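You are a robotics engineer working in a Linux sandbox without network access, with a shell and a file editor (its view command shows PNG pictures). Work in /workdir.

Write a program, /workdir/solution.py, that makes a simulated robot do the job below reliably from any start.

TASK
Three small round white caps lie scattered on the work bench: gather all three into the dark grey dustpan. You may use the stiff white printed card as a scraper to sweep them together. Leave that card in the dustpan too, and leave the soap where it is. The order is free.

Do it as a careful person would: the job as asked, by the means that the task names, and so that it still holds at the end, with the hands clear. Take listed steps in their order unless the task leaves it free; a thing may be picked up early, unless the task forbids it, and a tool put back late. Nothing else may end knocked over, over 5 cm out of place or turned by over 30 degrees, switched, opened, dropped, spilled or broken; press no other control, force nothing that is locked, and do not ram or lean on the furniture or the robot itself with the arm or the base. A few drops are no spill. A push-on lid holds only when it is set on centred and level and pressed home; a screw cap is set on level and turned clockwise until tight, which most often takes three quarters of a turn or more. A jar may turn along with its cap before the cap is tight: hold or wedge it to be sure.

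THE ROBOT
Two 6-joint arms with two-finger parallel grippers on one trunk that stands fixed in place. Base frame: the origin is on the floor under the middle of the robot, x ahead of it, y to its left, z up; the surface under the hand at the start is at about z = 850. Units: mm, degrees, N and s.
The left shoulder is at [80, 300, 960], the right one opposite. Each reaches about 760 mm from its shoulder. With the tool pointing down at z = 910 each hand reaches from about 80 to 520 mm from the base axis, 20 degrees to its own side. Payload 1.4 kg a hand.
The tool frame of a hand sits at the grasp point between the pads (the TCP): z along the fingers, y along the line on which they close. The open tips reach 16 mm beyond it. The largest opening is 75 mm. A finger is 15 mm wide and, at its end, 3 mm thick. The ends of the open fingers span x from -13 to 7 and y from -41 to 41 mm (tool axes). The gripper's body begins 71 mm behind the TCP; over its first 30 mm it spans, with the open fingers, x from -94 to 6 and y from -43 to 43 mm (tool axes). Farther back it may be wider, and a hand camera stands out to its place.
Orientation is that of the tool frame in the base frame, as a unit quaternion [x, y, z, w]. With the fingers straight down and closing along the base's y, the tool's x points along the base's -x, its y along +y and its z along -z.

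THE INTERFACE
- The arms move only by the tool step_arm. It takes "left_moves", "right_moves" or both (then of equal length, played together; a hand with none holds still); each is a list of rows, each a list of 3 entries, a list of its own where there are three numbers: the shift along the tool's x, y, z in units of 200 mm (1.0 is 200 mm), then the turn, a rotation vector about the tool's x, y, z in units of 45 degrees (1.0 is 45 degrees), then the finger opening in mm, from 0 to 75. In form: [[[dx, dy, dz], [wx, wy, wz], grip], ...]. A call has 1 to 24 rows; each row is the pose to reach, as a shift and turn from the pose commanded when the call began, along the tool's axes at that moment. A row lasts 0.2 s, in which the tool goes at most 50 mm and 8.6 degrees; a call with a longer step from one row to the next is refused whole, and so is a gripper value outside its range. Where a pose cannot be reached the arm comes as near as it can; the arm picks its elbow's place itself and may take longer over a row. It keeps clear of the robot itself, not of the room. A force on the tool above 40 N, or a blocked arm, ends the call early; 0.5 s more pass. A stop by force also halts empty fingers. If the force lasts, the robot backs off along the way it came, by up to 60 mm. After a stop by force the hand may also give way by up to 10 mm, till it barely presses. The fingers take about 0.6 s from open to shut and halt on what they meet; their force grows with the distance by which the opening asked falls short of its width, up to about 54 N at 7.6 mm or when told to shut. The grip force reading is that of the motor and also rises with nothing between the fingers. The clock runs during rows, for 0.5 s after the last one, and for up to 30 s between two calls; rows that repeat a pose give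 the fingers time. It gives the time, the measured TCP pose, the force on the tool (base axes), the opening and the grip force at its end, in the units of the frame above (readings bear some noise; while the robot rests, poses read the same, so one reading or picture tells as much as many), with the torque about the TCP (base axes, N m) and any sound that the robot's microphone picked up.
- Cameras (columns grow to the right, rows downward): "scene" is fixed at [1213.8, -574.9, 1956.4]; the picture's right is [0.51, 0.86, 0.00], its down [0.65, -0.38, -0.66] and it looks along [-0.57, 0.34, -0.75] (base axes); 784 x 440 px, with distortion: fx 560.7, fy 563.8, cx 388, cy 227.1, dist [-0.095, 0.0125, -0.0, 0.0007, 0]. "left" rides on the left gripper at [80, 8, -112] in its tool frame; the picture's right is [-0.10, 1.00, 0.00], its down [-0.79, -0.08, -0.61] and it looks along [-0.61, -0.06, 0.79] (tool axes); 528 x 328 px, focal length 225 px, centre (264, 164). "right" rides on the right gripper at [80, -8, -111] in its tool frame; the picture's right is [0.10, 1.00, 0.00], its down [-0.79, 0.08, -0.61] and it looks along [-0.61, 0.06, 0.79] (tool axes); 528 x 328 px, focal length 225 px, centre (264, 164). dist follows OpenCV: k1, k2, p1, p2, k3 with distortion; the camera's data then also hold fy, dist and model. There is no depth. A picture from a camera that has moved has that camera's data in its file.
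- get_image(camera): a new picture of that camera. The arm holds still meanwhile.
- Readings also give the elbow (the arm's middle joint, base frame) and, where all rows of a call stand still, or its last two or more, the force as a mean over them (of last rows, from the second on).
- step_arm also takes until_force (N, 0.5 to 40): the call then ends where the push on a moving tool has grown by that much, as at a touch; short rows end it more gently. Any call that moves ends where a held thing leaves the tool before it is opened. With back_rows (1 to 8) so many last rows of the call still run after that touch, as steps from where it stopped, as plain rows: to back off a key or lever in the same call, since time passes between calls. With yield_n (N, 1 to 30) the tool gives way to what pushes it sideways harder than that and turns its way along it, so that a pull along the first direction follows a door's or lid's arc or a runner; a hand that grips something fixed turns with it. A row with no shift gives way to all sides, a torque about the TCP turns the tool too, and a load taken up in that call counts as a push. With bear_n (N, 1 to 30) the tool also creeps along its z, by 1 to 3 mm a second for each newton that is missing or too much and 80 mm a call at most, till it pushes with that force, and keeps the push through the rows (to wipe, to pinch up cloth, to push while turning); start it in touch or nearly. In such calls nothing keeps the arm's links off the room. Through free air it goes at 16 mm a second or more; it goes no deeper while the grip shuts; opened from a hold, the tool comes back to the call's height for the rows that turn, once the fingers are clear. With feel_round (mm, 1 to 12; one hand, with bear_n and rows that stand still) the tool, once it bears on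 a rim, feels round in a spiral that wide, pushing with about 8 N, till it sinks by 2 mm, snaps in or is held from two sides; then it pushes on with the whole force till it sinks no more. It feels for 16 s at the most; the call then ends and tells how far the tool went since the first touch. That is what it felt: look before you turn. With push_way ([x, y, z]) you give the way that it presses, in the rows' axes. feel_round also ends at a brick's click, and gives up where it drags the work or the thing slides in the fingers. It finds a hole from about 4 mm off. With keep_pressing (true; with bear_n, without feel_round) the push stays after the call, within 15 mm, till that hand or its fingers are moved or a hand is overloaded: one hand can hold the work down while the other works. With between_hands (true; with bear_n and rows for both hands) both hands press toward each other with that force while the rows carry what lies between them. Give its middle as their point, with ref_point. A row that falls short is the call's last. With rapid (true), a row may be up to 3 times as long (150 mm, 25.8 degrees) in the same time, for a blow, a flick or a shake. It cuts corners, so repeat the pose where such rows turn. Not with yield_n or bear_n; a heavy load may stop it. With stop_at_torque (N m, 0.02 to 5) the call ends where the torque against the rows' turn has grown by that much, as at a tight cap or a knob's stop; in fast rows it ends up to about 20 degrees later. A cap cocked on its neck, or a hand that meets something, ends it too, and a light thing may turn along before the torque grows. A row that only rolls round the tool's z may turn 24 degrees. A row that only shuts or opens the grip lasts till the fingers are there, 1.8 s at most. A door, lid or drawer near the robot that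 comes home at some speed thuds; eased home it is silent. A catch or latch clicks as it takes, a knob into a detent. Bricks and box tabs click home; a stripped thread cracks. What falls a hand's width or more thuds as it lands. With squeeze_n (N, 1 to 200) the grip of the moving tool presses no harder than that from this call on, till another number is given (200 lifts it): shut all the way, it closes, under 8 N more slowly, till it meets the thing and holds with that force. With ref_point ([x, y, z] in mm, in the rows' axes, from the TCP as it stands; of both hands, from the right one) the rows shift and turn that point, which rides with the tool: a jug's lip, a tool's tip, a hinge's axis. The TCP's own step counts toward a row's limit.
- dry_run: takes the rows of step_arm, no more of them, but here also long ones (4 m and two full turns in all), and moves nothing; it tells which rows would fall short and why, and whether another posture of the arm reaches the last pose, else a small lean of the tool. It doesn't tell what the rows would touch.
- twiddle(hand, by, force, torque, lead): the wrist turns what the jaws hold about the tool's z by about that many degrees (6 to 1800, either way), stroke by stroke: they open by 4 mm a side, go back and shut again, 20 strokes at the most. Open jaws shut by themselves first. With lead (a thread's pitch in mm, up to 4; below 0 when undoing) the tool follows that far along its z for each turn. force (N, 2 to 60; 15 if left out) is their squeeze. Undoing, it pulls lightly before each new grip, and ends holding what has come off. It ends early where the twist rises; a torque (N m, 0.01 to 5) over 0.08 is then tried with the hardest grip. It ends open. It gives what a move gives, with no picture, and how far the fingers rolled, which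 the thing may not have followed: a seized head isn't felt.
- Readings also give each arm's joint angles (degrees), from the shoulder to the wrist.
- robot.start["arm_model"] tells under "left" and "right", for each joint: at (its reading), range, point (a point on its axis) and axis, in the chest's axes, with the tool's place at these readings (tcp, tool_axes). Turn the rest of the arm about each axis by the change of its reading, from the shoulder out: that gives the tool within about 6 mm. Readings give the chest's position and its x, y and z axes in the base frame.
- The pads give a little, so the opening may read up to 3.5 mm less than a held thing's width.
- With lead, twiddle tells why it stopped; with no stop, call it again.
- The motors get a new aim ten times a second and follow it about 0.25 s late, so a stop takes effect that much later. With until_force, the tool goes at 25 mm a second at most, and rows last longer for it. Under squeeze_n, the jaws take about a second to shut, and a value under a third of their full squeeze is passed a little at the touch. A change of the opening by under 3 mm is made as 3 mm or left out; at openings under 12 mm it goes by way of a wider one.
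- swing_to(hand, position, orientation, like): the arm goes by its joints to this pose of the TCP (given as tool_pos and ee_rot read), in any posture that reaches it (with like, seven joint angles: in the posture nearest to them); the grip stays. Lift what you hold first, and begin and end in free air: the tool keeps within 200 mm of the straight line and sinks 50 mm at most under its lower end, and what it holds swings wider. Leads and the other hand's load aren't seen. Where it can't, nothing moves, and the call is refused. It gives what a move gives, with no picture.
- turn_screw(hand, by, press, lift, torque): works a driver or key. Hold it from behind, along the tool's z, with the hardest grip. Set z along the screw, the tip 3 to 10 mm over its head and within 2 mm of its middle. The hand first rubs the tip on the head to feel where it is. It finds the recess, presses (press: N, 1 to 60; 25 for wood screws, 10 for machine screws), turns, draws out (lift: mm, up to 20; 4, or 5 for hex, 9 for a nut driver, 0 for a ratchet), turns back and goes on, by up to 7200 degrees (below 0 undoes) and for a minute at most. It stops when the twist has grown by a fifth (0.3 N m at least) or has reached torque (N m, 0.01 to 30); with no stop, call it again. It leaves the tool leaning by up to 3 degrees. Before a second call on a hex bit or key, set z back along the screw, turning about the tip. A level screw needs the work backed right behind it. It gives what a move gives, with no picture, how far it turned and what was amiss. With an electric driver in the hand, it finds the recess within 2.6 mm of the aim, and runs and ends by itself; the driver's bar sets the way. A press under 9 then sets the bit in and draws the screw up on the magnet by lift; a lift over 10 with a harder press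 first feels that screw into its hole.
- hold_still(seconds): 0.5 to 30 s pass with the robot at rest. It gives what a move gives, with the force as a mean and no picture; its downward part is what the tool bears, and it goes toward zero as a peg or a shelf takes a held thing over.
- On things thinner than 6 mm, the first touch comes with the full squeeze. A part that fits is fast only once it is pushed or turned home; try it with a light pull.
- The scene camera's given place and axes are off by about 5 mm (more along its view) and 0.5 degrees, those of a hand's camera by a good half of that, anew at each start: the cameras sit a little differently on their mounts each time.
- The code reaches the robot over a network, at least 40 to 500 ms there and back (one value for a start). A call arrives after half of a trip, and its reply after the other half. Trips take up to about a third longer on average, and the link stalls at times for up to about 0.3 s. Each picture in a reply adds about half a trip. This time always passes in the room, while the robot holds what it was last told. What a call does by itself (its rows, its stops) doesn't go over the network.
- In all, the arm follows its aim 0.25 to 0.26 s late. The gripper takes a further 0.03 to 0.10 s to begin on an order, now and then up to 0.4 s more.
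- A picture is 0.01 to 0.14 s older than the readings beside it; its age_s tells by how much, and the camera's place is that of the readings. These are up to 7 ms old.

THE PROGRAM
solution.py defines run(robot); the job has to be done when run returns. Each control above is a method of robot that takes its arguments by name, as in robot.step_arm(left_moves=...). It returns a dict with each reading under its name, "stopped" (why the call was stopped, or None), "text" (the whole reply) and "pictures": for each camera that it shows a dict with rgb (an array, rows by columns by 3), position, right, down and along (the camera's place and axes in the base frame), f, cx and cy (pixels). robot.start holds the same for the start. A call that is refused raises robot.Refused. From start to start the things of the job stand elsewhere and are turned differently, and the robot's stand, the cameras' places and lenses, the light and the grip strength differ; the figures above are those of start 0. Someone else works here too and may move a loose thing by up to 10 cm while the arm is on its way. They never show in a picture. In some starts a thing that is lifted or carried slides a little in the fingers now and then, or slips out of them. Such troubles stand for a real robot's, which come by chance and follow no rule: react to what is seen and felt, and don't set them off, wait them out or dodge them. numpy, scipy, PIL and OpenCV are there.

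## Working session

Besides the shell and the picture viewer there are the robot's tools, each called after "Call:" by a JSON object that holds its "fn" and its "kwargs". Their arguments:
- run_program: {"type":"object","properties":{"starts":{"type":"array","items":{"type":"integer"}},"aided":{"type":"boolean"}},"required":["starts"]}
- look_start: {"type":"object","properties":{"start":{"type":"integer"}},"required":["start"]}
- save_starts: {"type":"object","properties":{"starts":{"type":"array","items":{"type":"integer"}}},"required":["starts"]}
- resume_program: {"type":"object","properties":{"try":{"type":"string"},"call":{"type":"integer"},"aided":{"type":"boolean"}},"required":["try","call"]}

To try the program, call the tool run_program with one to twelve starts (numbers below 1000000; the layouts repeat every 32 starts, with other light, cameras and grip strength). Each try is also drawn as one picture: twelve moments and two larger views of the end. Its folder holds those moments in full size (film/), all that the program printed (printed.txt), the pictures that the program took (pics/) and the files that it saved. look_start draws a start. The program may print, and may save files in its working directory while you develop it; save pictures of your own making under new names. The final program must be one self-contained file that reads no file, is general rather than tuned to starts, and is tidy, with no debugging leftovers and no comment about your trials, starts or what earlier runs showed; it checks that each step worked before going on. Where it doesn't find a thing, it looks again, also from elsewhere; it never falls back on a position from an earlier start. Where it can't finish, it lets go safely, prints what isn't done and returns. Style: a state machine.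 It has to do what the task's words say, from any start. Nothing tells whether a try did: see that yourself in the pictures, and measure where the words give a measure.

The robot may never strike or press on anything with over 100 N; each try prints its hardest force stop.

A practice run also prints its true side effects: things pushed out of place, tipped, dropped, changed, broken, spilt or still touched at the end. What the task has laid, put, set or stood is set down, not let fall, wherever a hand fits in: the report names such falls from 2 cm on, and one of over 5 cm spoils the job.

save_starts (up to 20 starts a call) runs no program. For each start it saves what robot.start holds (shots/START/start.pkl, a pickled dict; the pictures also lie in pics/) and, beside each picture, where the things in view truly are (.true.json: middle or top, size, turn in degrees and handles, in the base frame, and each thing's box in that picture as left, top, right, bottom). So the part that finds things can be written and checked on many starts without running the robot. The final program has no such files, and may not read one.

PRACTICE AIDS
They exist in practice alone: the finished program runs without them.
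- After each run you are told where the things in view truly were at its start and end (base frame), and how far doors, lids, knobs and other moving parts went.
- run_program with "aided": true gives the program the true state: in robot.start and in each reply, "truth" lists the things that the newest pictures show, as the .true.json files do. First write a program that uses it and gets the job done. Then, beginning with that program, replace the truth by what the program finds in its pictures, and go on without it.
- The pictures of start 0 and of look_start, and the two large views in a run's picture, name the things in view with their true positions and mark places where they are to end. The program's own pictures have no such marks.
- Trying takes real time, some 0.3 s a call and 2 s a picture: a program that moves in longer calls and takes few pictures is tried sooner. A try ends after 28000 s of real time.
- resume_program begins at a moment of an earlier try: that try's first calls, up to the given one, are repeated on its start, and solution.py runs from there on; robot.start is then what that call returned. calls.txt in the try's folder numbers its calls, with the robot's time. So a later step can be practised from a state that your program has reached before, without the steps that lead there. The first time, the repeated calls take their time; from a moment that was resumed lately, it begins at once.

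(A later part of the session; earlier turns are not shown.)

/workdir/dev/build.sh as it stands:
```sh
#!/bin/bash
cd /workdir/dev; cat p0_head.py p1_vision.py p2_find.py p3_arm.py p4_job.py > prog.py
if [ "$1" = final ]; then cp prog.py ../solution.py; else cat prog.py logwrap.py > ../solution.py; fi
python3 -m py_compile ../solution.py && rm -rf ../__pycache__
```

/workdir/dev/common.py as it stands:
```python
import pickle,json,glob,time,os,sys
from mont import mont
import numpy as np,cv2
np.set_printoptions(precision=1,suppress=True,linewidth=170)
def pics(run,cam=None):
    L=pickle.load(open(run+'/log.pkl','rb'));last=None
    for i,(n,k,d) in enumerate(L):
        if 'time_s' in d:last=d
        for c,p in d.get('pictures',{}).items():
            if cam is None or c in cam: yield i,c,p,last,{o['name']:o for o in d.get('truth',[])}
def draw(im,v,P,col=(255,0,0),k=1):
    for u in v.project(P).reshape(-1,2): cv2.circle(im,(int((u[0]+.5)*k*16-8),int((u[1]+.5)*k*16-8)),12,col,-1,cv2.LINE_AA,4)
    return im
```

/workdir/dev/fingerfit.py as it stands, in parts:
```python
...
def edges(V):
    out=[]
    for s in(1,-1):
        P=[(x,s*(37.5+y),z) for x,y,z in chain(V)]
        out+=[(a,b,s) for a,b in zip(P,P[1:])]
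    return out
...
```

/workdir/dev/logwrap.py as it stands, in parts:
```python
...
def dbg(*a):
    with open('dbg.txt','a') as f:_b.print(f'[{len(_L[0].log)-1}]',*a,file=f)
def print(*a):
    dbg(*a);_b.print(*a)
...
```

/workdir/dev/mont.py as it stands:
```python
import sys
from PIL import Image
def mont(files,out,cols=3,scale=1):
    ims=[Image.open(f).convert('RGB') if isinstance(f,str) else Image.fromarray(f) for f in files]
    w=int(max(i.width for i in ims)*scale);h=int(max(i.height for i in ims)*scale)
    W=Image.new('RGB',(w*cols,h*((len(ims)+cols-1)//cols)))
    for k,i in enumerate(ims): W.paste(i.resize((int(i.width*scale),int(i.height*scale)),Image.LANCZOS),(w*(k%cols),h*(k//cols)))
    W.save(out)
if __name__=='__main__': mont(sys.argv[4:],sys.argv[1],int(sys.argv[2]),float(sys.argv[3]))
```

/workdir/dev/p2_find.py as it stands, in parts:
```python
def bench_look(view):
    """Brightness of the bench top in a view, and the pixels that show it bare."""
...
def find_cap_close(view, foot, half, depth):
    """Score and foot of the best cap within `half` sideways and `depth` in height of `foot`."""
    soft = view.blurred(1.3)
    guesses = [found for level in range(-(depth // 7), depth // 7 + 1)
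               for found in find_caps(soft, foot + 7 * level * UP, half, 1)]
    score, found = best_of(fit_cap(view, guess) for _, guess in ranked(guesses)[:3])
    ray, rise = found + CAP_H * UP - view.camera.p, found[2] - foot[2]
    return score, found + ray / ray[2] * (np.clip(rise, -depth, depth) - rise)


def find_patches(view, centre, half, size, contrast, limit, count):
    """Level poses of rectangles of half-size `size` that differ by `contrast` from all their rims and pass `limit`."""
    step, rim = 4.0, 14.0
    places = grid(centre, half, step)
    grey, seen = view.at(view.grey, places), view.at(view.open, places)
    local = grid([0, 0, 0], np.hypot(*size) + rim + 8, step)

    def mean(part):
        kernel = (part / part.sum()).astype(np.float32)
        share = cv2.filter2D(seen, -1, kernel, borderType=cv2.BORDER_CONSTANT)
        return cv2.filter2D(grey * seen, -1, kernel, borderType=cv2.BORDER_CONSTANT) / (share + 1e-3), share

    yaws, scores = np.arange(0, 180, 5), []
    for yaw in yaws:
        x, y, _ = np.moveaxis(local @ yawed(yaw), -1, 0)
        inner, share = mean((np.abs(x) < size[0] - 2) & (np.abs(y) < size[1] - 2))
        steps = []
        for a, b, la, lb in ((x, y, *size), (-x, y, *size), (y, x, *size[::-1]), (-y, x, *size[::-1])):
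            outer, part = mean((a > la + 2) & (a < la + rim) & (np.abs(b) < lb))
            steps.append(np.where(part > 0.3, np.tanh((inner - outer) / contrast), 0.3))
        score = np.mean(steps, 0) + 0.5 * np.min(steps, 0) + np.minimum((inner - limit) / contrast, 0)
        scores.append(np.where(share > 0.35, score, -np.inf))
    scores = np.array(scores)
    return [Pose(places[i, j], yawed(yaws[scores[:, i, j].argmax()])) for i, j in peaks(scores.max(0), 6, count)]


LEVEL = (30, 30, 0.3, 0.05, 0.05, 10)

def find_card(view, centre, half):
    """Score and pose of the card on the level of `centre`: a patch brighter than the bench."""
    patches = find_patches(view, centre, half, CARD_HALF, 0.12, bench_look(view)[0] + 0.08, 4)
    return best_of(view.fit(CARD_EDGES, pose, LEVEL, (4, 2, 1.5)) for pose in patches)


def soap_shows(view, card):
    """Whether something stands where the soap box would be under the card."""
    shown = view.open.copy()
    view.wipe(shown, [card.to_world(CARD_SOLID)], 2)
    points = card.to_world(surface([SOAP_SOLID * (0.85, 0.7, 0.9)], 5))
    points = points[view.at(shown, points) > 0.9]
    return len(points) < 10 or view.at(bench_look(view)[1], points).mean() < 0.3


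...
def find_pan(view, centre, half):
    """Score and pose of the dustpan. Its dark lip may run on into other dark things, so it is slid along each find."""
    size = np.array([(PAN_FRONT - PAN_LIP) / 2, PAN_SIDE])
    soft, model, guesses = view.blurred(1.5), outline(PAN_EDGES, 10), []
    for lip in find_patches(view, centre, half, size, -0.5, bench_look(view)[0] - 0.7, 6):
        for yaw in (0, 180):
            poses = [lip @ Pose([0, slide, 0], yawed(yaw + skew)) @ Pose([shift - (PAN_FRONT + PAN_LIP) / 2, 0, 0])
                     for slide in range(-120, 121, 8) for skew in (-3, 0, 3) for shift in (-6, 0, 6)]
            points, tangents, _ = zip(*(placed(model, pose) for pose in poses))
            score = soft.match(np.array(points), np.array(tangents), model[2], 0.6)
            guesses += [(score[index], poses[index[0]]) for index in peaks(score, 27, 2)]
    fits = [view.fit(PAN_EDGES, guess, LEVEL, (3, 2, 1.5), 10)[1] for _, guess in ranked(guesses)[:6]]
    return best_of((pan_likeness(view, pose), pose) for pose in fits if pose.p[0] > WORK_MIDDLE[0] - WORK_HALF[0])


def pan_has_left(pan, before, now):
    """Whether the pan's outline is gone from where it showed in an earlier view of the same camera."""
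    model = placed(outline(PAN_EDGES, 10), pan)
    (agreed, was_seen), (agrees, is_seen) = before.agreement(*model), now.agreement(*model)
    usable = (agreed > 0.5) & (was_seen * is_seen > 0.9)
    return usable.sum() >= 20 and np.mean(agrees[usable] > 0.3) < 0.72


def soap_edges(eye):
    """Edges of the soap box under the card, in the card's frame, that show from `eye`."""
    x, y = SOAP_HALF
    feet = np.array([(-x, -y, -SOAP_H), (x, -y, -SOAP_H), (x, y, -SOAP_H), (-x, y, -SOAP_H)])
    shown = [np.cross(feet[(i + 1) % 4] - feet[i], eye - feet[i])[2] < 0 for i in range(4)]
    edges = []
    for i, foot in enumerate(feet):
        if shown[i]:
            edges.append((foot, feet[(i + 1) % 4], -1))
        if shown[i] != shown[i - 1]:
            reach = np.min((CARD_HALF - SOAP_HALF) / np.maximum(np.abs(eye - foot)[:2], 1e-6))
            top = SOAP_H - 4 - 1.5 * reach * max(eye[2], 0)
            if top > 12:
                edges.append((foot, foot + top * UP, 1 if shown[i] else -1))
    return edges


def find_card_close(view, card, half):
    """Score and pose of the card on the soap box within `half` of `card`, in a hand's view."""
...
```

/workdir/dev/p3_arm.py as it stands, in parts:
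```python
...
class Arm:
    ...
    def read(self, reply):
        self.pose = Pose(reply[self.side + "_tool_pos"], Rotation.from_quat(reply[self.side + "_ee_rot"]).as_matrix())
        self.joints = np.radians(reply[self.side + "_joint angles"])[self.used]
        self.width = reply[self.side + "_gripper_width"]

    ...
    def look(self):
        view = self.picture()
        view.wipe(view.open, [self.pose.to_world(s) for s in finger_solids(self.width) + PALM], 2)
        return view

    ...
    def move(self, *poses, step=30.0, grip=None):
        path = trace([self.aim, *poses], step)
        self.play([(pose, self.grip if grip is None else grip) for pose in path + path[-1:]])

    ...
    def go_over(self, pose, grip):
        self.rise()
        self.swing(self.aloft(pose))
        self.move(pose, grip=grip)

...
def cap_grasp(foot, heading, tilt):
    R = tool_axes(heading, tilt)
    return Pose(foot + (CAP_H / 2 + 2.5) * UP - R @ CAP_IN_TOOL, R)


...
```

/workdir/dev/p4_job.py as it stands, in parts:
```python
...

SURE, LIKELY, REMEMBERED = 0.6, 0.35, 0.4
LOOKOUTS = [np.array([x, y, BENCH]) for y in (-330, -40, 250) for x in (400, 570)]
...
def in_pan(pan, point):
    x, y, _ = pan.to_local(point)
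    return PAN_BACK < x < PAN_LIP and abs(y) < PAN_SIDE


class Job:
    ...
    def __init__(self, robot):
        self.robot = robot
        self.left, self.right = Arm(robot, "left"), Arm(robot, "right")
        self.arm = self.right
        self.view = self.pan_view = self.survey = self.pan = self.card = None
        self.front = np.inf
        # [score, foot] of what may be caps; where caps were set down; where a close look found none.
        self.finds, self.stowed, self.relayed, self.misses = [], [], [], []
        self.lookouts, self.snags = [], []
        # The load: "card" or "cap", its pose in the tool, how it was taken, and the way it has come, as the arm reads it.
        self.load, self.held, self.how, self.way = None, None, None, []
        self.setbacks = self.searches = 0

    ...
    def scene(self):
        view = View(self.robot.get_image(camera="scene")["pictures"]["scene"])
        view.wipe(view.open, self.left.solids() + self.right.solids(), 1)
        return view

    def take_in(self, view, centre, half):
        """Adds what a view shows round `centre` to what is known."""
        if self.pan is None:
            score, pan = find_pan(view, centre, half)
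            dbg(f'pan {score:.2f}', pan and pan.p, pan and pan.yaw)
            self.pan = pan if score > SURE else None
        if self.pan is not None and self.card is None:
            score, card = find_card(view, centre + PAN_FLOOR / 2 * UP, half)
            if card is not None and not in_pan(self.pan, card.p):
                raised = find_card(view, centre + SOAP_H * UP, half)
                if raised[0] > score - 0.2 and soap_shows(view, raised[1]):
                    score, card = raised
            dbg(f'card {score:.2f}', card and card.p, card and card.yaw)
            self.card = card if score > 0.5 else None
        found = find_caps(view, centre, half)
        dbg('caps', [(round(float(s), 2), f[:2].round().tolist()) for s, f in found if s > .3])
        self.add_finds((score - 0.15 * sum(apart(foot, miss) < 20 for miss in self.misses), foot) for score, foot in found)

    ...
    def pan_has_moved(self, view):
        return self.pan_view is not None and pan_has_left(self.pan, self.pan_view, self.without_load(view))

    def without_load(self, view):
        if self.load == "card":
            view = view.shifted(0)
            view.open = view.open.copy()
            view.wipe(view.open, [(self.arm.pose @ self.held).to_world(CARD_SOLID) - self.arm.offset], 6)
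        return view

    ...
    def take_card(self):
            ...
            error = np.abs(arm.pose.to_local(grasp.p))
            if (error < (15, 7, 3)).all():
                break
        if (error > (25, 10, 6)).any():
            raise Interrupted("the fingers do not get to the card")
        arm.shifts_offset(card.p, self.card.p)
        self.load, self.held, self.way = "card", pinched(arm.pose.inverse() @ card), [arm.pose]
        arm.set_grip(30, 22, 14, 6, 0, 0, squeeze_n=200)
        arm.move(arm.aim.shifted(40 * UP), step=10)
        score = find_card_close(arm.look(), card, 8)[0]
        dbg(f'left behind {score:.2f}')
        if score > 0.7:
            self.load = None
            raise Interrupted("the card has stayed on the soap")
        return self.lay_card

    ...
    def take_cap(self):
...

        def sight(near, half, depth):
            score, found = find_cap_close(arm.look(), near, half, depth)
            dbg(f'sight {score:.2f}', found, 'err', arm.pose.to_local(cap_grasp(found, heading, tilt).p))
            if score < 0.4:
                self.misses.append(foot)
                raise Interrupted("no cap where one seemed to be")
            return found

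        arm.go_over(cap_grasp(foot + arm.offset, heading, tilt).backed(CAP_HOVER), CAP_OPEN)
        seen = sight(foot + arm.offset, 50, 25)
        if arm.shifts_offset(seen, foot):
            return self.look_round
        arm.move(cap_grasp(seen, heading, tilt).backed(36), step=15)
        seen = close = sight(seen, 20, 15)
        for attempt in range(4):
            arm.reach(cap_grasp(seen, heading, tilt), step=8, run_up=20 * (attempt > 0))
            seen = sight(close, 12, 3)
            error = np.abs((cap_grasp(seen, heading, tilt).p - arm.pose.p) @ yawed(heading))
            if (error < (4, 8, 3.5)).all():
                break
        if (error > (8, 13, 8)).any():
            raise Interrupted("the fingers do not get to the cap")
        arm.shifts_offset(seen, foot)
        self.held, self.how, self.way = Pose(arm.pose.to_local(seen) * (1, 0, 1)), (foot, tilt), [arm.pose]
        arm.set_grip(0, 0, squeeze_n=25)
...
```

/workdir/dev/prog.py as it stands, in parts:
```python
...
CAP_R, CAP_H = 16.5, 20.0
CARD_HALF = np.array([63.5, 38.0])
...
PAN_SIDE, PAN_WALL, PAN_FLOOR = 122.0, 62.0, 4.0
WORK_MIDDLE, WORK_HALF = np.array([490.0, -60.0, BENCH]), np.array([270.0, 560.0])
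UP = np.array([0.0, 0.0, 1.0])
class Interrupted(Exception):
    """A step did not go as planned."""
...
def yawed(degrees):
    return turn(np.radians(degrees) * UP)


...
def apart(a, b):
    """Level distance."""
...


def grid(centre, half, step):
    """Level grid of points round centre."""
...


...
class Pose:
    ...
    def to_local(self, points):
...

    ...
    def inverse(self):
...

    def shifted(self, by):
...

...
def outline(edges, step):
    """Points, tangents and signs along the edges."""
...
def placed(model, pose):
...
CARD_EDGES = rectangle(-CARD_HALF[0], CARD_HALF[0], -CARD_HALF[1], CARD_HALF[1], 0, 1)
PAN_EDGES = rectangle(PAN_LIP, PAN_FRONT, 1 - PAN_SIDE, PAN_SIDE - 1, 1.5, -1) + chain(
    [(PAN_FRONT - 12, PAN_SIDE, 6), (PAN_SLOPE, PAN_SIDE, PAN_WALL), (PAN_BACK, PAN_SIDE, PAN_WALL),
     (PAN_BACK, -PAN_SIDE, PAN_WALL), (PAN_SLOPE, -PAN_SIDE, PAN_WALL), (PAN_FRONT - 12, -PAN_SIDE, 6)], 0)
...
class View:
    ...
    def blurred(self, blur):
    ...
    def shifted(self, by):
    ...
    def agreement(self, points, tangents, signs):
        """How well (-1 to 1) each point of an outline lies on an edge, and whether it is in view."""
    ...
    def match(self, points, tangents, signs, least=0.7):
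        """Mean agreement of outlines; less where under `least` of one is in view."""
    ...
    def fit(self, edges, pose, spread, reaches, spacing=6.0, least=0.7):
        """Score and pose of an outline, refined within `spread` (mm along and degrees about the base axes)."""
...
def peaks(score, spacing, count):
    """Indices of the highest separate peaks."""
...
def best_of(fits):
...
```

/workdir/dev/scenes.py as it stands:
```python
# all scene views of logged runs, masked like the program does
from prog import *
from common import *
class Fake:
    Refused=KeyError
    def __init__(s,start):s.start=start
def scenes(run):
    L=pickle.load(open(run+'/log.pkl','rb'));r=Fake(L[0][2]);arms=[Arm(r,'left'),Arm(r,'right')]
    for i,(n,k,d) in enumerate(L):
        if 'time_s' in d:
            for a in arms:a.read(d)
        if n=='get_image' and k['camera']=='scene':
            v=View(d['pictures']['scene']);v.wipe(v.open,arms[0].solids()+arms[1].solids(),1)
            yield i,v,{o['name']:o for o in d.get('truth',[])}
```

```bash
cd /workdir/dev; cat > ed.py <<'E'
def sub(f,old,new):
    s=open(f).read();assert s.count(old)==1,(f,old,s.count(old));open(f,'w').write(s.replace(old,new))
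def between(f,a,b,new):
    s=open(f).read();i=s.index(a);j=s.index(b,i);open(f,'w').write(s[:i]+new+s[j:])
E
python3 - <<'E'
from ed import *
between('p2_find.py','def find_card(view','def soap_shows','''def best_poses(view, edges, poses, spacing, count):
    """(score, pose) of those poses, `spacing` apart in the list, at which an outline lies best on the edges."""
    model = outline(edges, 10)
    points, tangents, _ = zip(*(placed(model, pose) for pose in poses))
    score = view.match(np.array(points), np.array(tangents), model[2], 0.6)
    return [(score[index], poses[index[0]]) for index in peaks(score, spacing, count)]


def find_card(view, centre, half):
    """Score and pose of the card on the level of `centre`: a patch brighter than the bench."""
    soft, guesses = view.blurred(1.2), []
    for patch in find_patches(view, centre, half, CARD_HALF, 0.12, bench_look(view)[0] + 0.08, 4):
        poses = [patch @ Pose(shift, yawed(skew)) for skew in range(-24, 25, 6) for shift in grid(0, 16, 4).reshape(-1, 3)]
        guesses += best_poses(soft, CARD_EDGES, poses, 0, 1)
    return best_of(view.fit(CARD_EDGES, guess, LEVEL, (3, 2, 1.5)) for _, guess in guesses)


''')
sub('p2_find.py','soft, model, guesses = view.blurred(1.5), outline(PAN_EDGES, 10), []','soft, guesses = view.blurred(1.5), []')
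between('p2_find.py','            points, tangents, _ = zip(*(placed(model, pose) for pose in poses))\n            score = soft','    fits = [view.fit(PAN_EDGES','            guesses += best_poses(soft, PAN_EDGES, poses, 27, 2)\n')
between('p2_find.py','def pan_has_left','def soap_edges','''def share_kept(edges, pose, before, now):
    """Share of an outline that still shows where it did in an earlier view of that camera; NaN where it is hidden."""
    model = placed(outline(edges, 5), pose)
    (agreed, was_seen), (agrees, is_seen) = before.agreement(*model), now.agreement(*model)
    usable = (agreed > 0.5) & (was_seen * is_seen > 0.9)
    return np.mean(agrees[usable] > 0.3) if usable.sum() > 0.2 * len(usable) else np.nan


''')
between('p2_find.py','    ray, rise = found','def find_patches','''    return score, at_height(view, found, np.clip(found[2], foot[2] - depth, foot[2] + depth))


def at_height(view, foot, z):
    """Where a cap that shows at `foot` stands if its foot is at height z."""
    ray = foot + CAP_H * UP - view.camera.p
    return foot + ray / ray[2] * (z - foot[2])


''')
sub('p4_job.py','return self.pan_view is not None and pan_has_left(self.pan, self.pan_view, self.without_load(view))','return self.pan_view is not None and share_kept(PAN_EDGES, self.pan, self.pan_view, self.without_load(view)) < KEPT')
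sub('p4_job.py','SURE, LIKELY, REMEMBERED = 0.6, 0.35, 0.4','SURE, LIKELY, REMEMBERED, KEPT = 0.6, 0.35, 0.4, 0.72')
between('p4_job.py','        score = find_card_close(arm.look(), card, 8)[0]','            self.load = None\n','''        kept = share_kept(CARD_EDGES, self.card, self.view, self.scene())
        dbg(f'left behind {kept:.2f}')
        if kept > KEPT:
''')
between('p4_job.py','''        def sight(near, half, depth):''','        arm.go_over(cap_grasp','''        heights = []

        def sight(near, half, depth):
            view = arm.look()
            score, found = find_cap_close(view, near, half, depth)
            if score < 0.4:
                self.misses.append(foot)
                raise Interrupted("no cap where one seemed to be")
            heights.append(found[2])
            dbg(f'sight {score:.2f}', found, 'err', arm.pose.to_local(cap_grasp(at_height(view, found, np.median(heights)), heading, tilt).p))
            return at_height(view, found, np.median(heights[-3:]))

''')
sub('p4_job.py','seen = close = sight(seen, 20, 15)','seen = sight(seen, 20, 15)')
sub('p4_job.py','seen = sight(close, 12, 3)','seen = sight(seen, 12, 8)')
E
./build.sh
cat > t11.py <<'E'
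from scenes import *
import re
for run in sorted(glob.glob('../runs/01[23]*')):
    txt=open(run+'/dbg.txt').read()
    looks={int(m) for m in re.findall(r'\[(\d+)\] pan [\d.]+ ',txt)};out=[];off=None;ref=None;n=0
    for i,v,T in scenes(run):
        if i not in looks:
            if n==1:out.append(f'kept {share_kept(CARD_EDGES,ref[1],ref[0],v):.2f}');n+=1
            continue
        n+=1
        t=T.get('shelf care card');z=914 if t is None or t['centre'][2]>900 else 852
        s,c=find_card(v,WORK_MIDDLE+(z-850)*UP,WORK_HALF)
        if ref is None:ref=(v,c)
        out.append(f"{s:.2f}"+('?' if t is None else '' if apart(c.p,t['centre'])<28 else '!!'))
    print(run[8:],' '.join(out))
E
time python3 t11.py
```

```text
012_start20 0.95 kept 0.05 0.61 0.70 0.62 0.66 0.61 0.61 0.70
012_start21 0.91 0.91 0.92 0.92 0.92 0.91 0.90 0.90 0.89 0.89 0.89 0.80
012_start22 0.89 kept 0.19 0.89 0.89 0.90 0.89 0.89 0.90 0.89
012_start23 0.98 0.98 0.91 0.91 0.91 0.90 0.90 0.91 0.84
012_start25 0.95 kept 0.19 0.95 0.94 0.94 0.95 0.94 0.94
012_start26 0.96 kept 0.01 0.95 0.95 0.96 0.95 0.96 0.96 0.92
012_start27 0.97 kept 0.04 0.89 0.90 0.90 0.90 0.90 0.87
012_start28 0.96 kept 0.10 0.94 0.94 0.94 0.94 0.95 0.92
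012_start29 0.92 kept 0.15 0.81 0.81 0.81 0.81 0.80 0.80 0.80
012_start30 0.93 kept 0.33 0.90 0.91 0.90 0.90 0.90 0.95
012_start31 0.98 kept 0.16 0.90 0.91 0.91 0.91 0.91 0.91
013_start100000 0.93 0.92 0.83 0.81 0.81 0.82 0.81 0.81
013_start100001 0.97 kept 0.15 0.57 0.56 0.58 0.56 0.62 0.61 0.62 0.61
013_start100002 0.95 kept 0.07 0.91 0.91 0.91 0.90 0.91 0.92
013_start100003 0.97 kept 0.03 0.85 0.85 0.85 0.85 0.85 0.85
013_start100004 0.94 kept 0.03 0.74 0.73 0.76 0.78 0.74 0.73
013_start100005 0.97 kept 0.01 0.82 0.82 0.83 0.83 0.82
013_start100006 0.93 kept 0.03 0.70 0.69 0.70 0.71 0.71 0.29!!
013_start100007 0.94 kept 0.05 0.96 0.96 0.96 0.96 0.97 0.95
013_start100008 0.93 0.22!! 0.95 0.96 0.95 0.95 0.95
013_start100009 0.97 kept 0.56 0.94 0.94 0.94 0.94 0.89
013_start21 0.91 kept 0.14 0.88 0.88 0.89 0.88 0.88 0.92
013_start29 0.92 kept 0.15 0.85 0.85 0.85 0.84 0.84 0.85
real	3m38.262s
user	3m33.147s
sys	0m1.089s
```

```bash
cd /workdir/dev; python3 - <<'E'
from common import *
names=['lime shampoo cap','musk shampoo cap','gummy bottle cap','shelf care card']
allnames=set();texts={}
for run in sorted(glob.glob('../runs/0*')):
    if not os.path.exists(run+'/log.pkl'):continue
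    last={};out=[]
    L=pickle.load(open(run+'/log.pkl','rb'))
    for i,(n,k,d) in enumerate(L):
        for key in ('sound','sounds'):
            if d.get(key):out.append(f'{i}:{d[key]}')
        if d.get('stopped'):out.append(f"{i}:STOP {d['stopped']}")
        for o in d.get('truth',[]):
            n=o['name'];allnames.add(n)
            if n in names or 'centre' not in o:continue
            q=np.array(o['centre'])
            if n in last and np.linalg.norm(q-last[n])>5:out.append(f'{n}[{i}]{(q-last[n]).astype(int).tolist()}')
            last[n]=q
    if out:print(run[8:],out)
print(allnames);print(L[20][2].keys());print(L[20][2]['text'][:1500])
E
```

```text
Traceback (most recent call last):
  File "<stdin>", line 8, in <module>
ValueError: too many values to unpack (expected 3)
```

```bash
cd /workdir/dev; python3 - <<'E'
from common import *
names=['lime shampoo cap','musk shampoo cap','gummy bottle cap','shelf care card']
allnames=set();texts={}
for run in sorted(glob.glob('../runs/00[789]*')+glob.glob('../runs/01*')):
    if not os.path.exists(run+'/log.pkl'):continue
    last={};out=[]
    L=pickle.load(open(run+'/log.pkl','rb'))
    for i,(n,k,d) in enumerate(L):
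        for key in d:
            if 'sound' in key or 'heard' in key:out.append(f'{i}:{d[key]}')
        if d.get('stopped'):out.append(f"{i}:STOP {d['stopped']}")
        for o in d.get('truth',[]):
            n=o['name'];allnames.add(n)
            if n in names or 'centre' not in o:continue
            q=np.array(o['centre'])
            if n in last and np.linalg.norm(q-last[n])>5:out.append(f'{n}[{i}]{(q-last[n]).astype(int).tolist()}')
            last[n]=q
    if out:print(run[8:],out[:8])
print(allnames);print(L[20][2].keys());print(L[20][2]['text'][:1500])
E
```

```text
007_start0 ['dustpan[41][1, 5, 0]', 'dustpan[101][1, 5, 0]']
010_start14 ['69:thud']
013_start100008 ['28:thud']
{'kitchen scale', 'top pedestal drawer', 'scan key', 'wad of shrink film', 'spray bottle', 'kitchen scale tare button', 'dusty lemon soap pack', 'print key', 'label printer', "stamp's sprung foot", 'price checker', 'spare floral cloth', 'musk shampoo cap', 'dusty rose soap pack', 'sticky herbal soap pack', 'gummy bottle cap', 'roll of labels', 'dustpan', 'shelf care card', 'self-inking stamp', 'label printer lid', 'lime shampoo cap', 'dusty aqua soap pack', 'shea soap box', 'spray bottle trigger'}
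dict_keys(['stopped', 'text', 'time_s', 'left_tool_pos', 'left_ee_rot', 'left_ft_force', 'left_torque', 'left_gripper_width', 'left_gripper_force', 'left_joint angles', 'left_elbow', 'right_tool_pos', 'right_ee_rot', 'right_ft_force', 'right_torque', 'right_gripper_width', 'right_gripper_force', 'right_joint angles', 'right_elbow', "right joints allow a turn about the tool's z of", 'chest position', 'chest axes', 'truth', 'pictures'])
time_s: 31.8
left_tool_pos: [165.7, 483.7, 999.2]
left_ee_rot: [-0.501, 0.866, 0.003, -0.002]
left_ft_force: [1.4, 1.7, 0.3]
left_torque: [0.05, 0.01, 0.06]
left_gripper_width: 74.9
left_gripper_force: 0.0
left_joint angles: [-59.8, -3.5, 0.0, 103.6, 79.8, 90.4, 0.3]
left_elbow: [61.8, 304.0, 1224.2]
right_tool_pos: [551.2, 24.4, 980.4]
right_ee_rot: [-0.528, 0.547, -0.455, 0.463]
right_ft_force: [-0.1, 2.4, -1.5]
right_torque: [0.04, -0.05, -0.02]
right_gripper_width: 0.0
right_gripper_force: 52.2
right_joint angles: [48.5, 44.0, 0.0, 89.4, -29.7, 138.3, -78.2]
right_elbow: [195.0, -148.0, 1150.1]
right joints allow a turn about the tool's z of: [190.0, -40.0]
chest position: [0.0, 0.1, 959.9]
chest axes: [[1.0, 0.0, 0.0], [0.0, 1.0, 0.0], [0.0, 0.0, 1.0]]
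```

```bash
cd /workdir/dev; python3 - <<'E'
from ed import *
sub('p4_job.py','''        if self.pan is not None and self.card is None:
            score, card = find_card(view, centre + PAN_FLOOR''','''        if self.pan is not None and self.card is None and self.laid is not None:
            score, card = view.fit(CARD_EDGES, self.pan @ self.laid, LEVEL, (2, 1.5))
            dbg(f'card again {score:.2f}', card.p, card.yaw)
            self.card = card if score > LIKELY else None
        if self.pan is not None and self.card is None:
            score, card = find_card(view, centre + PAN_FLOOR''')
sub('p4_job.py','''            self.card = card if score > 0.5 else None
''','''            self.card = card if score > 0.5 else None
            if self.card is not None and in_pan(self.pan, card.p):
                self.laid = self.pan.inverse() @ card
''')
sub('p4_job.py','self.pan = self.card = None\n        self.front','self.pan = self.card = self.laid = None\n        self.front')
sub('p4_job.py','arm.move(arm.aim.shifted(40 * UP), step=10)','arm.move(arm.aim.shifted(50 * UP), step=10)')
sub('p4_job.py','if kept > KEPT:','if kept > 0.8:')
sub('p4_job.py','self.without_load(view)) < KEPT','self.without_load(view)) < 0.72')
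sub('p4_job.py','SURE, LIKELY, REMEMBERED, KEPT = 0.6, 0.35, 0.4, 0.72','SURE, LIKELY, REMEMBERED = 0.6, 0.35, 0.4')
E
./build.sh
```

```text
(no output)
```

Call:
{"fn": "run_program", "kwargs": {"starts": [100008,100010,100011,100012,100013,100014,100015,100016,100017,100018,100020,100022], "aided": true}}

```text
start 100008: the program ran to its end; ended at 198 s after 134 calls; force stops 0; side effects: none; picture: runs/014_start100008/film.png
truly, at the start (base frame, mm): lime shampoo cap middle [460.0, 170.0, 860.0], turned 90.0 degrees; dustpan middle [508.0, -281.0, 882.0], turned 73.0 degrees; gummy bottle cap middle [610.0, 320.0, 860.0], turned 90.0 degrees; musk shampoo cap middle [480.0, 290.0, 860.0], turned 90.0 degrees; shelf care card middle [600.0, 180.0, 914.0], turned 90.0 degrees; shea soap box middle [600.0, 180.0, 882.0], turned 90.0 degrees; dusty lemon soap pack middle [790.0, 280.0, 878.0], turned 90.0 degrees; dusty rose soap pack middle [780.0, 395.0, 879.0], turned 90.0 degrees; dusty aqua soap pack middle [770.0, 150.0, 878.0], turned 90.0 degrees; self-inking stamp middle [720.0, -320.0, 894.0], turned -90.0 degrees; stamp's sprung foot middle [720.0, -320.0, 869.0], slid to -0.0 (shut 0.0, open 12.0)
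truly, at the end (base frame, mm): lime shampoo cap middle [478.0, -196.0, 864.0], turned 36.0 degrees; dustpan middle [505.0, -281.0, 882.0], turned 73.0 degrees; gummy bottle cap middle [566.0, -251.0, 864.0], turned 19.0 degrees; musk shampoo cap middle [488.0, -267.0, 863.0], turned 100.0 degrees; shelf care card middle [568.0, -253.0, 854.0], turned 74.0 degrees
truly, parts that move: stamp's sprung foot slides from 0 (shut) to 12 (open) mm: -0 at the start, -0 to -0 on the way, -0 at the end; scan key slides from 0 (shut) to 2 (open) mm: -0 at the start, -0 to -0 on the way, -0 at the end; top pedestal drawer slides from 0 (shut) to 455 (open) mm: 0 at the start, 0 to 0 on the way, 0 at the end; print key slides from 0 (shut) to 2 (open) mm: -0 at the start, -0 to -0 on the way, -0 at the end
Done: the three caps and the card lie in the dustpan.

start 100010: the program ran to its end; ended at 180 s after 107 calls; force stops 0; side effects: none; picture: runs/014_start100010/film.png
truly, at the start (base frame, mm): lime shampoo cap middle [410.0, -30.0, 860.0], turned 90.0 degrees; dustpan middle [473.0, -417.0, 882.0], turned 83.0 degrees; gummy bottle cap middle [560.0, 120.0, 860.0], turned 90.0 degrees; musk shampoo cap middle [430.0, 90.0, 860.0], turned 90.0 degrees; shelf care card middle [550.0, -20.0, 914.0], turned 90.0 degrees; shea soap box middle [550.0, -20.0, 882.0], turned 90.0 degrees; self-inking stamp middle [670.0, -520.0, 894.0], turned -90.0 degrees; stamp's sprung foot middle [670.0, -520.0, 869.0], slid to -0.0 (shut 0.0, open 12.0); dusty rose soap pack middle [730.0, 195.0, 879.0], turned 90.0 degrees; sticky herbal soap pack middle [730.0, -180.0, 878.0], turned 90.0 degrees; dusty aqua soap pack middle [720.0, -50.0, 878.0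], turned 90.0 degrees; dusty lemon soap pack middle [740.0, 80.0, 878.0], turned 90.0 degrees
truly, at the end (base frame, mm): lime shampoo cap middle [444.0, -370.0, 864.0], turned 40.0 degrees; dustpan middle [473.0, -417.0, 882.0], turned 83.0 degrees; gummy bottle cap middle [396.0, -330.0, 864.0], turned 63.0 degrees; musk shampoo cap middle [507.0, -375.0, 864.0], turned 32.0 degrees; shelf care card middle [534.0, -379.0, 854.0], turned 83.0 degrees
truly, parts that move: stamp's sprung foot slides from 0 (shut) to 12 (open) mm: -0 at the start, -0 to -0 on the way, -0 at the end; scan key slides from 0 (shut) to 2 (open) mm: -0 at the start, -0 to -0 on the way, -0 at the end; kitchen scale tare button slides from 0 (shut) to 2 (open) mm: -0 at the start, -0 to -0 on the way, -0 at the end
Done: the three caps and the card lie in the dustpan.

start 100011: the program ran to its end; ended at 212 s after 118 calls; force stops 0; side effects: none; picture: runs/014_start100011/film.png
truly, at the start (base frame, mm): lime shampoo cap middle [410.0, -30.0, 860.0], turned 90.0 degrees; dustpan middle [500.0, -358.0, 882.0], turned 90.0 degrees; gummy bottle cap middle [560.0, 120.0, 860.0], turned 90.0 degrees; musk shampoo cap middle [430.0, 90.0, 860.0], turned 90.0 degrees; shelf care card middle [550.0, -20.0, 914.0], turned 90.0 degrees; shea soap box middle [550.0, -20.0, 882.0], turned 90.0 degrees; self-inking stamp middle [670.0, -520.0, 894.0], turned -90.0 degrees; stamp's sprung foot middle [670.0, -520.0, 869.0], slid to -0.0 (shut 0.0, open 12.0); sticky herbal soap pack middle [730.0, -180.0, 878.0], turned 90.0 degrees; dusty rose soap pack middle [730.0, 195.0, 879.0], turned 90.0 degrees; dusty aqua soap pack middle [720.0, -50.0, 878.0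], turned 90.0 degrees; dusty lemon soap pack middle [740.0, 80.0, 878.0], turned 90.0 degrees
truly, at the end (base frame, mm): lime shampoo cap middle [437.0, -325.0, 864.0], turned 48.0 degrees; dustpan middle [498.0, -359.0, 882.0], turned 90.0 degrees; gummy bottle cap middle [511.0, -334.0, 864.0], turned -83.0 degrees; musk shampoo cap middle [492.0, -289.0, 864.0], turned 45.0 degrees; shelf care card middle [559.0, -316.0, 854.0], turned 92.0 degrees
truly, parts that move: stamp's sprung foot slides from 0 (shut) to 12 (open) mm: -0 at the start, -0 to -0 on the way, -0 at the end; scan key slides from 0 (shut) to 2 (open) mm: -0 at the start, -0 to -0 on the way, -0 at the end; kitchen scale tare button slides from 0 (shut) to 2 (open) mm: -0 at the start, -0 to -0 on the way, -0 at the end; top pedestal drawer slides from 0 (shut) to 455 (open) mm: 0 at the start, 0 to 0 on the way, 0 at the end
Done: the three caps and the card lie in the dustpan.

start 100012: the program ran to its end; ended at 207 s after 131 calls; force stops 0; side effects: none; picture: runs/014_start100012/film.png
truly, at the start (base frame, mm): lime shampoo cap middle [410.0, 20.0, 860.0], turned 90.0 degrees; dustpan middle [500.0, -308.0, 882.0], turned 90.0 degrees; gummy bottle cap middle [560.0, 170.0, 860.0], turned 90.0 degrees; musk shampoo cap middle [430.0, 140.0, 860.0], turned 90.0 degrees; shelf care card middle [550.0, 30.0, 914.0], turned 90.0 degrees; shea soap box middle [550.0, 30.0, 882.0], turned 90.0 degrees; self-inking stamp middle [670.0, -470.0, 894.0], turned -90.0 degrees; stamp's sprung foot middle [670.0, -470.0, 869.0], slid to -0.0 (shut 0.0, open 12.0); dusty rose soap pack middle [730.0, 245.0, 879.0], turned 90.0 degrees; sticky herbal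 soap pack middle [730.0, -130.0, 878.0], turned 90.0 degrees; dusty lemon soap pack middle [740.0, 130.0, 878.0], turned 90.0 degrees; dusty aqua soap pack middle [720.0, 0.0, 878.0], turned 90.0 degrees
truly, at the end (base frame, mm): lime shampoo cap middle [467.0, -254.0, 864.0], turned 53.0 degrees; dustpan middle [500.0, -308.0, 882.0], turned 90.0 degrees; gummy bottle cap middle [450.0, -307.0, 863.0], turned 116.0 degrees; musk shampoo cap middle [419.0, -215.0, 864.0], turned 18.0 degrees; shelf care card middle [558.0, -263.0, 854.0], turned 88.0 degrees
truly, parts that move: stamp's sprung foot slides from 0 (shut) to 12 (open) mm: -0 at the start, -0 to -0 on the way, -0 at the end; scan key slides from 0 (shut) to 2 (open) mm: -0 at the start, -0 to -0 on the way, -0 at the end; kitchen scale tare button slides from 0 (shut) to 2 (open) mm: -0 at the start, -0 to -0 on the way, -0 at the end
Done: the three caps and the card lie in the dustpan.

start 100013: the program ran to its end; ended at 214 s after 135 calls; force stops 0; side effects: none; picture: runs/014_start100013/film.png
truly, at the start (base frame, mm): lime shampoo cap middle [460.0, 70.0, 860.0], turned 90.0 degrees; dustpan middle [508.0, -245.0, 882.0], turned -87.0 degrees; gummy bottle cap middle [610.0, 220.0, 860.0], turned 90.0 degrees; musk shampoo cap middle [480.0, 190.0, 860.0], turned 90.0 degrees; shelf care card middle [600.0, 80.0, 914.0], turned 90.0 degrees; shea soap box middle [600.0, 80.0, 882.0], turned 90.0 degrees; dusty rose soap pack middle [780.0, 295.0, 879.0], turned 90.0 degrees; dusty lemon soap pack middle [790.0, 180.0, 878.0], turned 90.0 degrees; self-inking stamp middle [720.0, -420.0, 894.0], turned -90.0 degrees; stamp's sprung foot middle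 [720.0, -420.0, 869.0], slid to -0.0 (shut 0.0, open 12.0); dusty aqua soap pack middle [770.0, 50.0, 878.0], turned 90.0 degrees
truly, at the end (base frame, mm): lime shampoo cap middle [460.0, -297.0, 864.0], turned 46.0 degrees; dustpan middle [508.0, -245.0, 882.0], turned -87.0 degrees; gummy bottle cap middle [493.0, -256.0, 863.0], turned -170.0 degrees; musk shampoo cap middle [506.0, -307.0, 864.0], turned -3.0 degrees; shelf care card middle [564.0, -285.0, 854.0], turned 92.0 degrees
truly, parts that move: stamp's sprung foot slides from 0 (shut) to 12 (open) mm: -0 at the start, -0 to -0 on the way, -0 at the end; scan key slides from 0 (shut) to 2 (open) mm: -0 at the start, -0 to -0 on the way, -0 at the end; print key slides from 0 (shut) to 2 (open) mm: -0 at the start, -0 to -0 on the way, -0 at the end; top pedestal drawer slides from 0 (shut) to 455 (open) mm: 0 at the start, 0 to 0 on the way, 0 at the end
Done: the three caps and the card lie in the dustpan.

start 100014: the program ran to its end; ended at 180 s after 130 calls; force stops 0; side effects: none; picture: runs/014_start100014/film.png
truly, at the start (base frame, mm): lime shampoo cap middle [460.0, -30.0, 860.0], turned 90.0 degrees; dustpan middle [499.0, -350.0, 882.0], turned 93.0 degrees; gummy bottle cap middle [610.0, 120.0, 860.0], turned 90.0 degrees; musk shampoo cap middle [480.0, 90.0, 860.0], turned 90.0 degrees; shelf care card middle [600.0, -20.0, 914.0], turned 90.0 degrees; shea soap box middle [600.0, -20.0, 882.0], turned 90.0 degrees; self-inking stamp middle [720.0, -520.0, 894.0], turned -90.0 degrees; stamp's sprung foot middle [720.0, -520.0, 869.0], slid to -0.0 (shut 0.0, open 12.0); dusty rose soap pack middle [780.0, 195.0, 879.0], turned 90.0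 degrees; sticky herbal soap pack middle [780.0, -180.0, 878.0], turned 90.0 degrees; dusty aqua soap pack middle [770.0, -50.0, 878.0], turned 90.0 degrees; dusty lemon soap pack middle [790.0, 80.0, 878.0], turned 90.0 degrees
truly, at the end (base frame, mm): lime shampoo cap middle [470.0, -324.0, 864.0], turned 53.0 degrees; dustpan middle [498.0, -349.0, 882.0], turned 93.0 degrees; gummy bottle cap middle [478.0, -272.0, 864.0], turned 68.0 degrees; musk shampoo cap middle [419.0, -295.0, 864.0], turned 47.0 degrees; shelf care card middle [556.0, -297.0, 854.0], turned 93.0 degrees
truly, parts that move: stamp's sprung foot slides from 0 (shut) to 12 (open) mm: -0 at the start, -0 to -0 on the way, -0 at the end; scan key slides from 0 (shut) to 2 (open) mm: -0 at the start, -0 to -0 on the way, -0 at the end; kitchen scale tare button slides from 0 (shut) to 2 (open) mm: -0 at the start, -0 to -0 on the way, -0 at the end
Done: the three caps and the card lie in the dustpan.

start 100015: the program ran to its end; ended at 185 s after 127 calls; force stops 0; side effects: none; picture: runs/014_start100015/film.png
truly, at the start (base frame, mm): lime shampoo cap middle [460.0, -30.0, 860.0], turned 90.0 degrees; dustpan middle [550.0, -358.0, 882.0], turned 90.0 degrees; gummy bottle cap middle [610.0, 120.0, 860.0], turned 90.0 degrees; musk shampoo cap middle [480.0, 90.0, 860.0], turned 90.0 degrees; shelf care card middle [600.0, -20.0, 914.0], turned 90.0 degrees; shea soap box middle [600.0, -20.0, 882.0], turned 90.0 degrees; dusty rose soap pack middle [780.0, 195.0, 879.0], turned 90.0 degrees; dusty lemon soap pack middle [790.0, 80.0, 878.0], turned 90.0 degrees
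truly, at the end (base frame, mm): lime shampoo cap middle [511.0, -297.0, 864.0], turned 55.0 degrees; dustpan middle [550.0, -358.0, 882.0], turned 90.0 degrees; gummy bottle cap middle [531.0, -346.0, 863.0], turned -43.0 degrees; musk shampoo cap middle [463.0, -284.0, 864.0], turned 43.0 degrees; shelf care card middle [601.0, -314.0, 854.0], turned 85.0 degrees
truly, parts that move: stamp's sprung foot slides from 0 (shut) to 12 (open) mm: -0 at the start, -0 to -0 on the way, -0 at the end; scan key slides from 0 (shut) to 2 (open) mm: -0 at the start, -0 to -0 on the way, -0 at the end; kitchen scale tare button slides from 0 (shut) to 2 (open) mm: -0 at the start, -0 to -0 on the way, -0 at the end
Done: the three caps and the card lie in the dustpan.

start 100016: the program ran to its end; ended at 205 s after 134 calls; force stops 0; side effects: none; picture: runs/014_start100016/film.png
truly, at the start (base frame, mm): lime shampoo cap middle [410.0, 20.0, 860.0], turned 90.0 degrees; dustpan middle [479.0, -317.0, 882.0], turned 84.0 degrees; gummy bottle cap middle [560.0, 170.0, 860.0], turned 90.0 degrees; musk shampoo cap middle [430.0, 140.0, 860.0], turned 90.0 degrees; shelf care card middle [550.0, 30.0, 914.0], turned 90.0 degrees; shea soap box middle [550.0, 30.0, 882.0], turned 90.0 degrees; self-inking stamp middle [670.0, -470.0, 894.0], turned -90.0 degrees; stamp's sprung foot middle [670.0, -470.0, 869.0], slid to -0.0 (shut 0.0, open 12.0); dusty rose soap pack middle [730.0, 245.0, 879.0], turned 90.0 degrees; sticky herbal soap pack middle [730.0, -130.0, 878.0], turned 90.0 degrees; dusty lemon soap pack middle [740.0, 130.0, 878.0], turned 90.0 degrees; dusty aqua soap pack middle [720.0, 0.0, 878.0], turned 90.0 degrees
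truly, at the end (base frame, mm): lime shampoo cap middle [454.0, -252.0, 864.0], turned 53.0 degrees; dustpan middle [479.0, -317.0, 882.0], turned 84.0 degrees; gummy bottle cap middle [556.0, -269.0, 864.0], turned 28.0 degrees; musk shampoo cap middle [403.0, -264.0, 864.0], turned 31.0 degrees; shelf care card middle [544.0, -288.0, 854.0], turned 85.0 degrees
truly, parts that move: stamp's sprung foot slides from 0 (shut) to 12 (open) mm: -0 at the start, -0 to -0 on the way, -0 at the end; scan key slides from 0 (shut) to 2 (open) mm: -0 at the start, -0 to -0 on the way, -0 at the end; kitchen scale tare button slides from 0 (shut) to 2 (open) mm: -0 at the start, -0 to -0 on the way, -0 at the end
Done: the three caps and the card lie in the dustpan.

start 100017: the program ran to its end; ended at 208 s after 136 calls; force stops 0; side effects: none; picture: runs/014_start100017/film.png
truly, at the start (base frame, mm): lime shampoo cap middle [460.0, -30.0, 860.0], turned 90.0 degrees; dustpan middle [550.0, -367.0, 882.0], turned 95.0 degrees; gummy bottle cap middle [610.0, 120.0, 860.0], turned 90.0 degrees; musk shampoo cap middle [480.0, 90.0, 860.0], turned 90.0 degrees; shelf care card middle [600.0, -20.0, 914.0], turned 90.0 degrees; shea soap box middle [600.0, -20.0, 882.0], turned 90.0 degrees; dusty rose soap pack middle [780.0, 195.0, 879.0], turned 90.0 degrees
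truly, at the end (base frame, mm): lime shampoo cap middle [517.0, -337.0, 864.0], turned 52.0 degrees; dustpan middle [550.0, -367.0, 882.0], turned 95.0 degrees; gummy bottle cap middle [521.0, -294.0, 864.0], turned 35.0 degrees; musk shampoo cap middle [462.0, -308.0, 864.0], turned 43.0 degrees; shelf care card middle [597.0, -316.0, 854.0], turned 92.0 degrees
truly, parts that move: stamp's sprung foot slides from 0 (shut) to 12 (open) mm: -0 at the start, -0 to -0 on the way, -0 at the end; scan key slides from 0 (shut) to 2 (open) mm: -0 at the start, -0 to -0 on the way, -0 at the end; kitchen scale tare button slides from 0 (shut) to 2 (open) mm: -0 at the start, -0 to -0 on the way, -0 at the end; print key slides from 0 (shut) to 2 (open) mm: -0 at the start, -0 to -0 on the way, -0 at the end
Done: the three caps and the card lie in the dustpan.

start 100018: the program ran to its end; ended at 195 s after 130 calls; force stops 0; side effects: none; picture: runs/014_start100018/film.png
truly, at the start (base frame, mm): lime shampoo cap middle [410.0, 20.0, 860.0], turned 90.0 degrees; dustpan middle [476.0, -279.0, 882.0], turned 105.0 degrees; gummy bottle cap middle [560.0, 170.0, 860.0], turned 90.0 degrees; musk shampoo cap middle [430.0, 140.0, 860.0], turned 90.0 degrees; shelf care card middle [550.0, 30.0, 914.0], turned 90.0 degrees; shea soap box middle [550.0, 30.0, 882.0], turned 90.0 degrees; dusty rose soap pack middle [730.0, 245.0, 879.0], turned 90.0 degrees; dusty lemon soap pack middle [740.0, 130.0, 878.0], turned 90.0 degrees; self-inking stamp middle [670.0, -470.0, 894.0], turned -90.0 degrees; stamp's sprung foot middle [670.0, -470.0, 869.0], slid to -0.0 (shut 0.0, open 12.0); dusty aqua soap pack middle [720.0, 0.0, 878.0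], turned 90.0 degrees
truly, at the end (base frame, mm): lime shampoo cap middle [446.0, -255.0, 864.0], turned 74.0 degrees; dustpan middle [476.0, -279.0, 882.0], turned 105.0 degrees; gummy bottle cap middle [439.0, -205.0, 864.0], turned 88.0 degrees; musk shampoo cap middle [388.0, -236.0, 864.0], turned 83.0 degrees; shelf care card middle [528.0, -220.0, 854.0], turned 104.0 degrees
truly, parts that move: stamp's sprung foot slides from 0 (shut) to 12 (open) mm: -0 at the start, -0 to -0 on the way, -0 at the end; scan key slides from 0 (shut) to 2 (open) mm: -0 at the start, -0 to -0 on the way, -0 at the end; kitchen scale tare button slides from 0 (shut) to 2 (open) mm: -0 at the start, -0 to -0 on the way, -0 at the end
Done: the three caps and the card lie in the dustpan.

start 100020: the program ran to its end; ended at 184 s after 128 calls; force stops 0; side effects: none; picture: runs/014_start100020/film.png
truly, at the start (base frame, mm): lime shampoo cap middle [460.0, 20.0, 860.0], turned 90.0 degrees; dustpan middle [550.0, -308.0, 882.0], turned 90.0 degrees; gummy bottle cap middle [610.0, 170.0, 860.0], turned 90.0 degrees; musk shampoo cap middle [480.0, 140.0, 860.0], turned 90.0 degrees; shelf care card middle [600.0, 30.0, 914.0], turned 90.0 degrees; shea soap box middle [600.0, 30.0, 882.0], turned 90.0 degrees; dusty rose soap pack middle [780.0, 245.0, 879.0], turned 90.0 degrees; dusty lemon soap pack middle [790.0, 130.0, 878.0], turned 90.0 degrees; self-inking stamp middle [720.0, -470.0, 894.0], turned -90.0 degrees; stamp's sprung foot middle [720.0, -470.0, 869.0], slid to -0.0 (shut 0.0, open 12.0)
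truly, at the end (base frame, mm): lime shampoo cap middle [515.0, -249.0, 864.0], turned 56.0 degrees; dustpan middle [550.0, -308.0, 882.0], turned 90.0 degrees; gummy bottle cap middle [586.0, -246.0, 864.0], turned 35.0 degrees; musk shampoo cap middle [539.0, -295.0, 863.0], turned -31.0 degrees; shelf care card middle [611.0, -266.0, 854.0], turned 91.0 degrees
truly, parts that move: stamp's sprung foot slides from 0 (shut) to 12 (open) mm: -0 at the start, -0 to -0 on the way, -0 at the end; top pedestal drawer slides from 0 (shut) to 455 (open) mm: 0 at the start, 0 to 0 on the way, 0 at the end; scan key slides from 0 (shut) to 2 (open) mm: -0 at the start, -0 to -0 on the way, -0 at the end
Done: the three caps and the card lie in the dustpan.

start 100022: the program ran to its end; ended at 190 s after 130 calls; force stops 0; side effects: none; picture: runs/014_start100022/film.png
truly, at the start (base frame, mm): lime shampoo cap middle [460.0, -30.0, 860.0], turned 90.0 degrees; dustpan middle [489.0, -374.0, 882.0], turned 85.0 degrees; gummy bottle cap middle [610.0, 120.0, 860.0], turned 90.0 degrees; musk shampoo cap middle [480.0, 90.0, 860.0], turned 90.0 degrees; shelf care card middle [600.0, -20.0, 914.0], turned 90.0 degrees; shea soap box middle [600.0, -20.0, 882.0], turned 90.0 degrees; self-inking stamp middle [720.0, -520.0, 894.0], turned -90.0 degrees; stamp's sprung foot middle [720.0, -520.0, 869.0], slid to -0.0 (shut 0.0, open 12.0); dusty rose soap pack middle [780.0, 195.0, 879.0], turned 90.0 degrees; sticky herbal soap pack middle [780.0, -180.0, 878.0], turned 90.0 degrees; dusty aqua soap pack middle [770.0, -50.0, 878.0], turned 90.0 degrees
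truly, at the end (base frame, mm): lime shampoo cap middle [480.0, -314.0, 864.0], turned 53.0 degrees; dustpan middle [489.0, -371.0, 882.0], turned 85.0 degrees; gummy bottle cap middle [459.0, -354.0, 864.0], turned -44.0 degrees; musk shampoo cap middle [417.0, -297.0, 864.0], turned 44.0 degrees; shelf care card middle [558.0, -332.0, 854.0], turned 85.0 degrees
truly, parts that move: stamp's sprung foot slides from 0 (shut) to 12 (open) mm: -0 at the start, -0 to -0 on the way, -0 at the end; kitchen scale tare button slides from 0 (shut) to 2 (open) mm: -0 at the start, -0 to -0 on the way, -0 at the end
Done: the three caps and the card lie in the dustpan.
```

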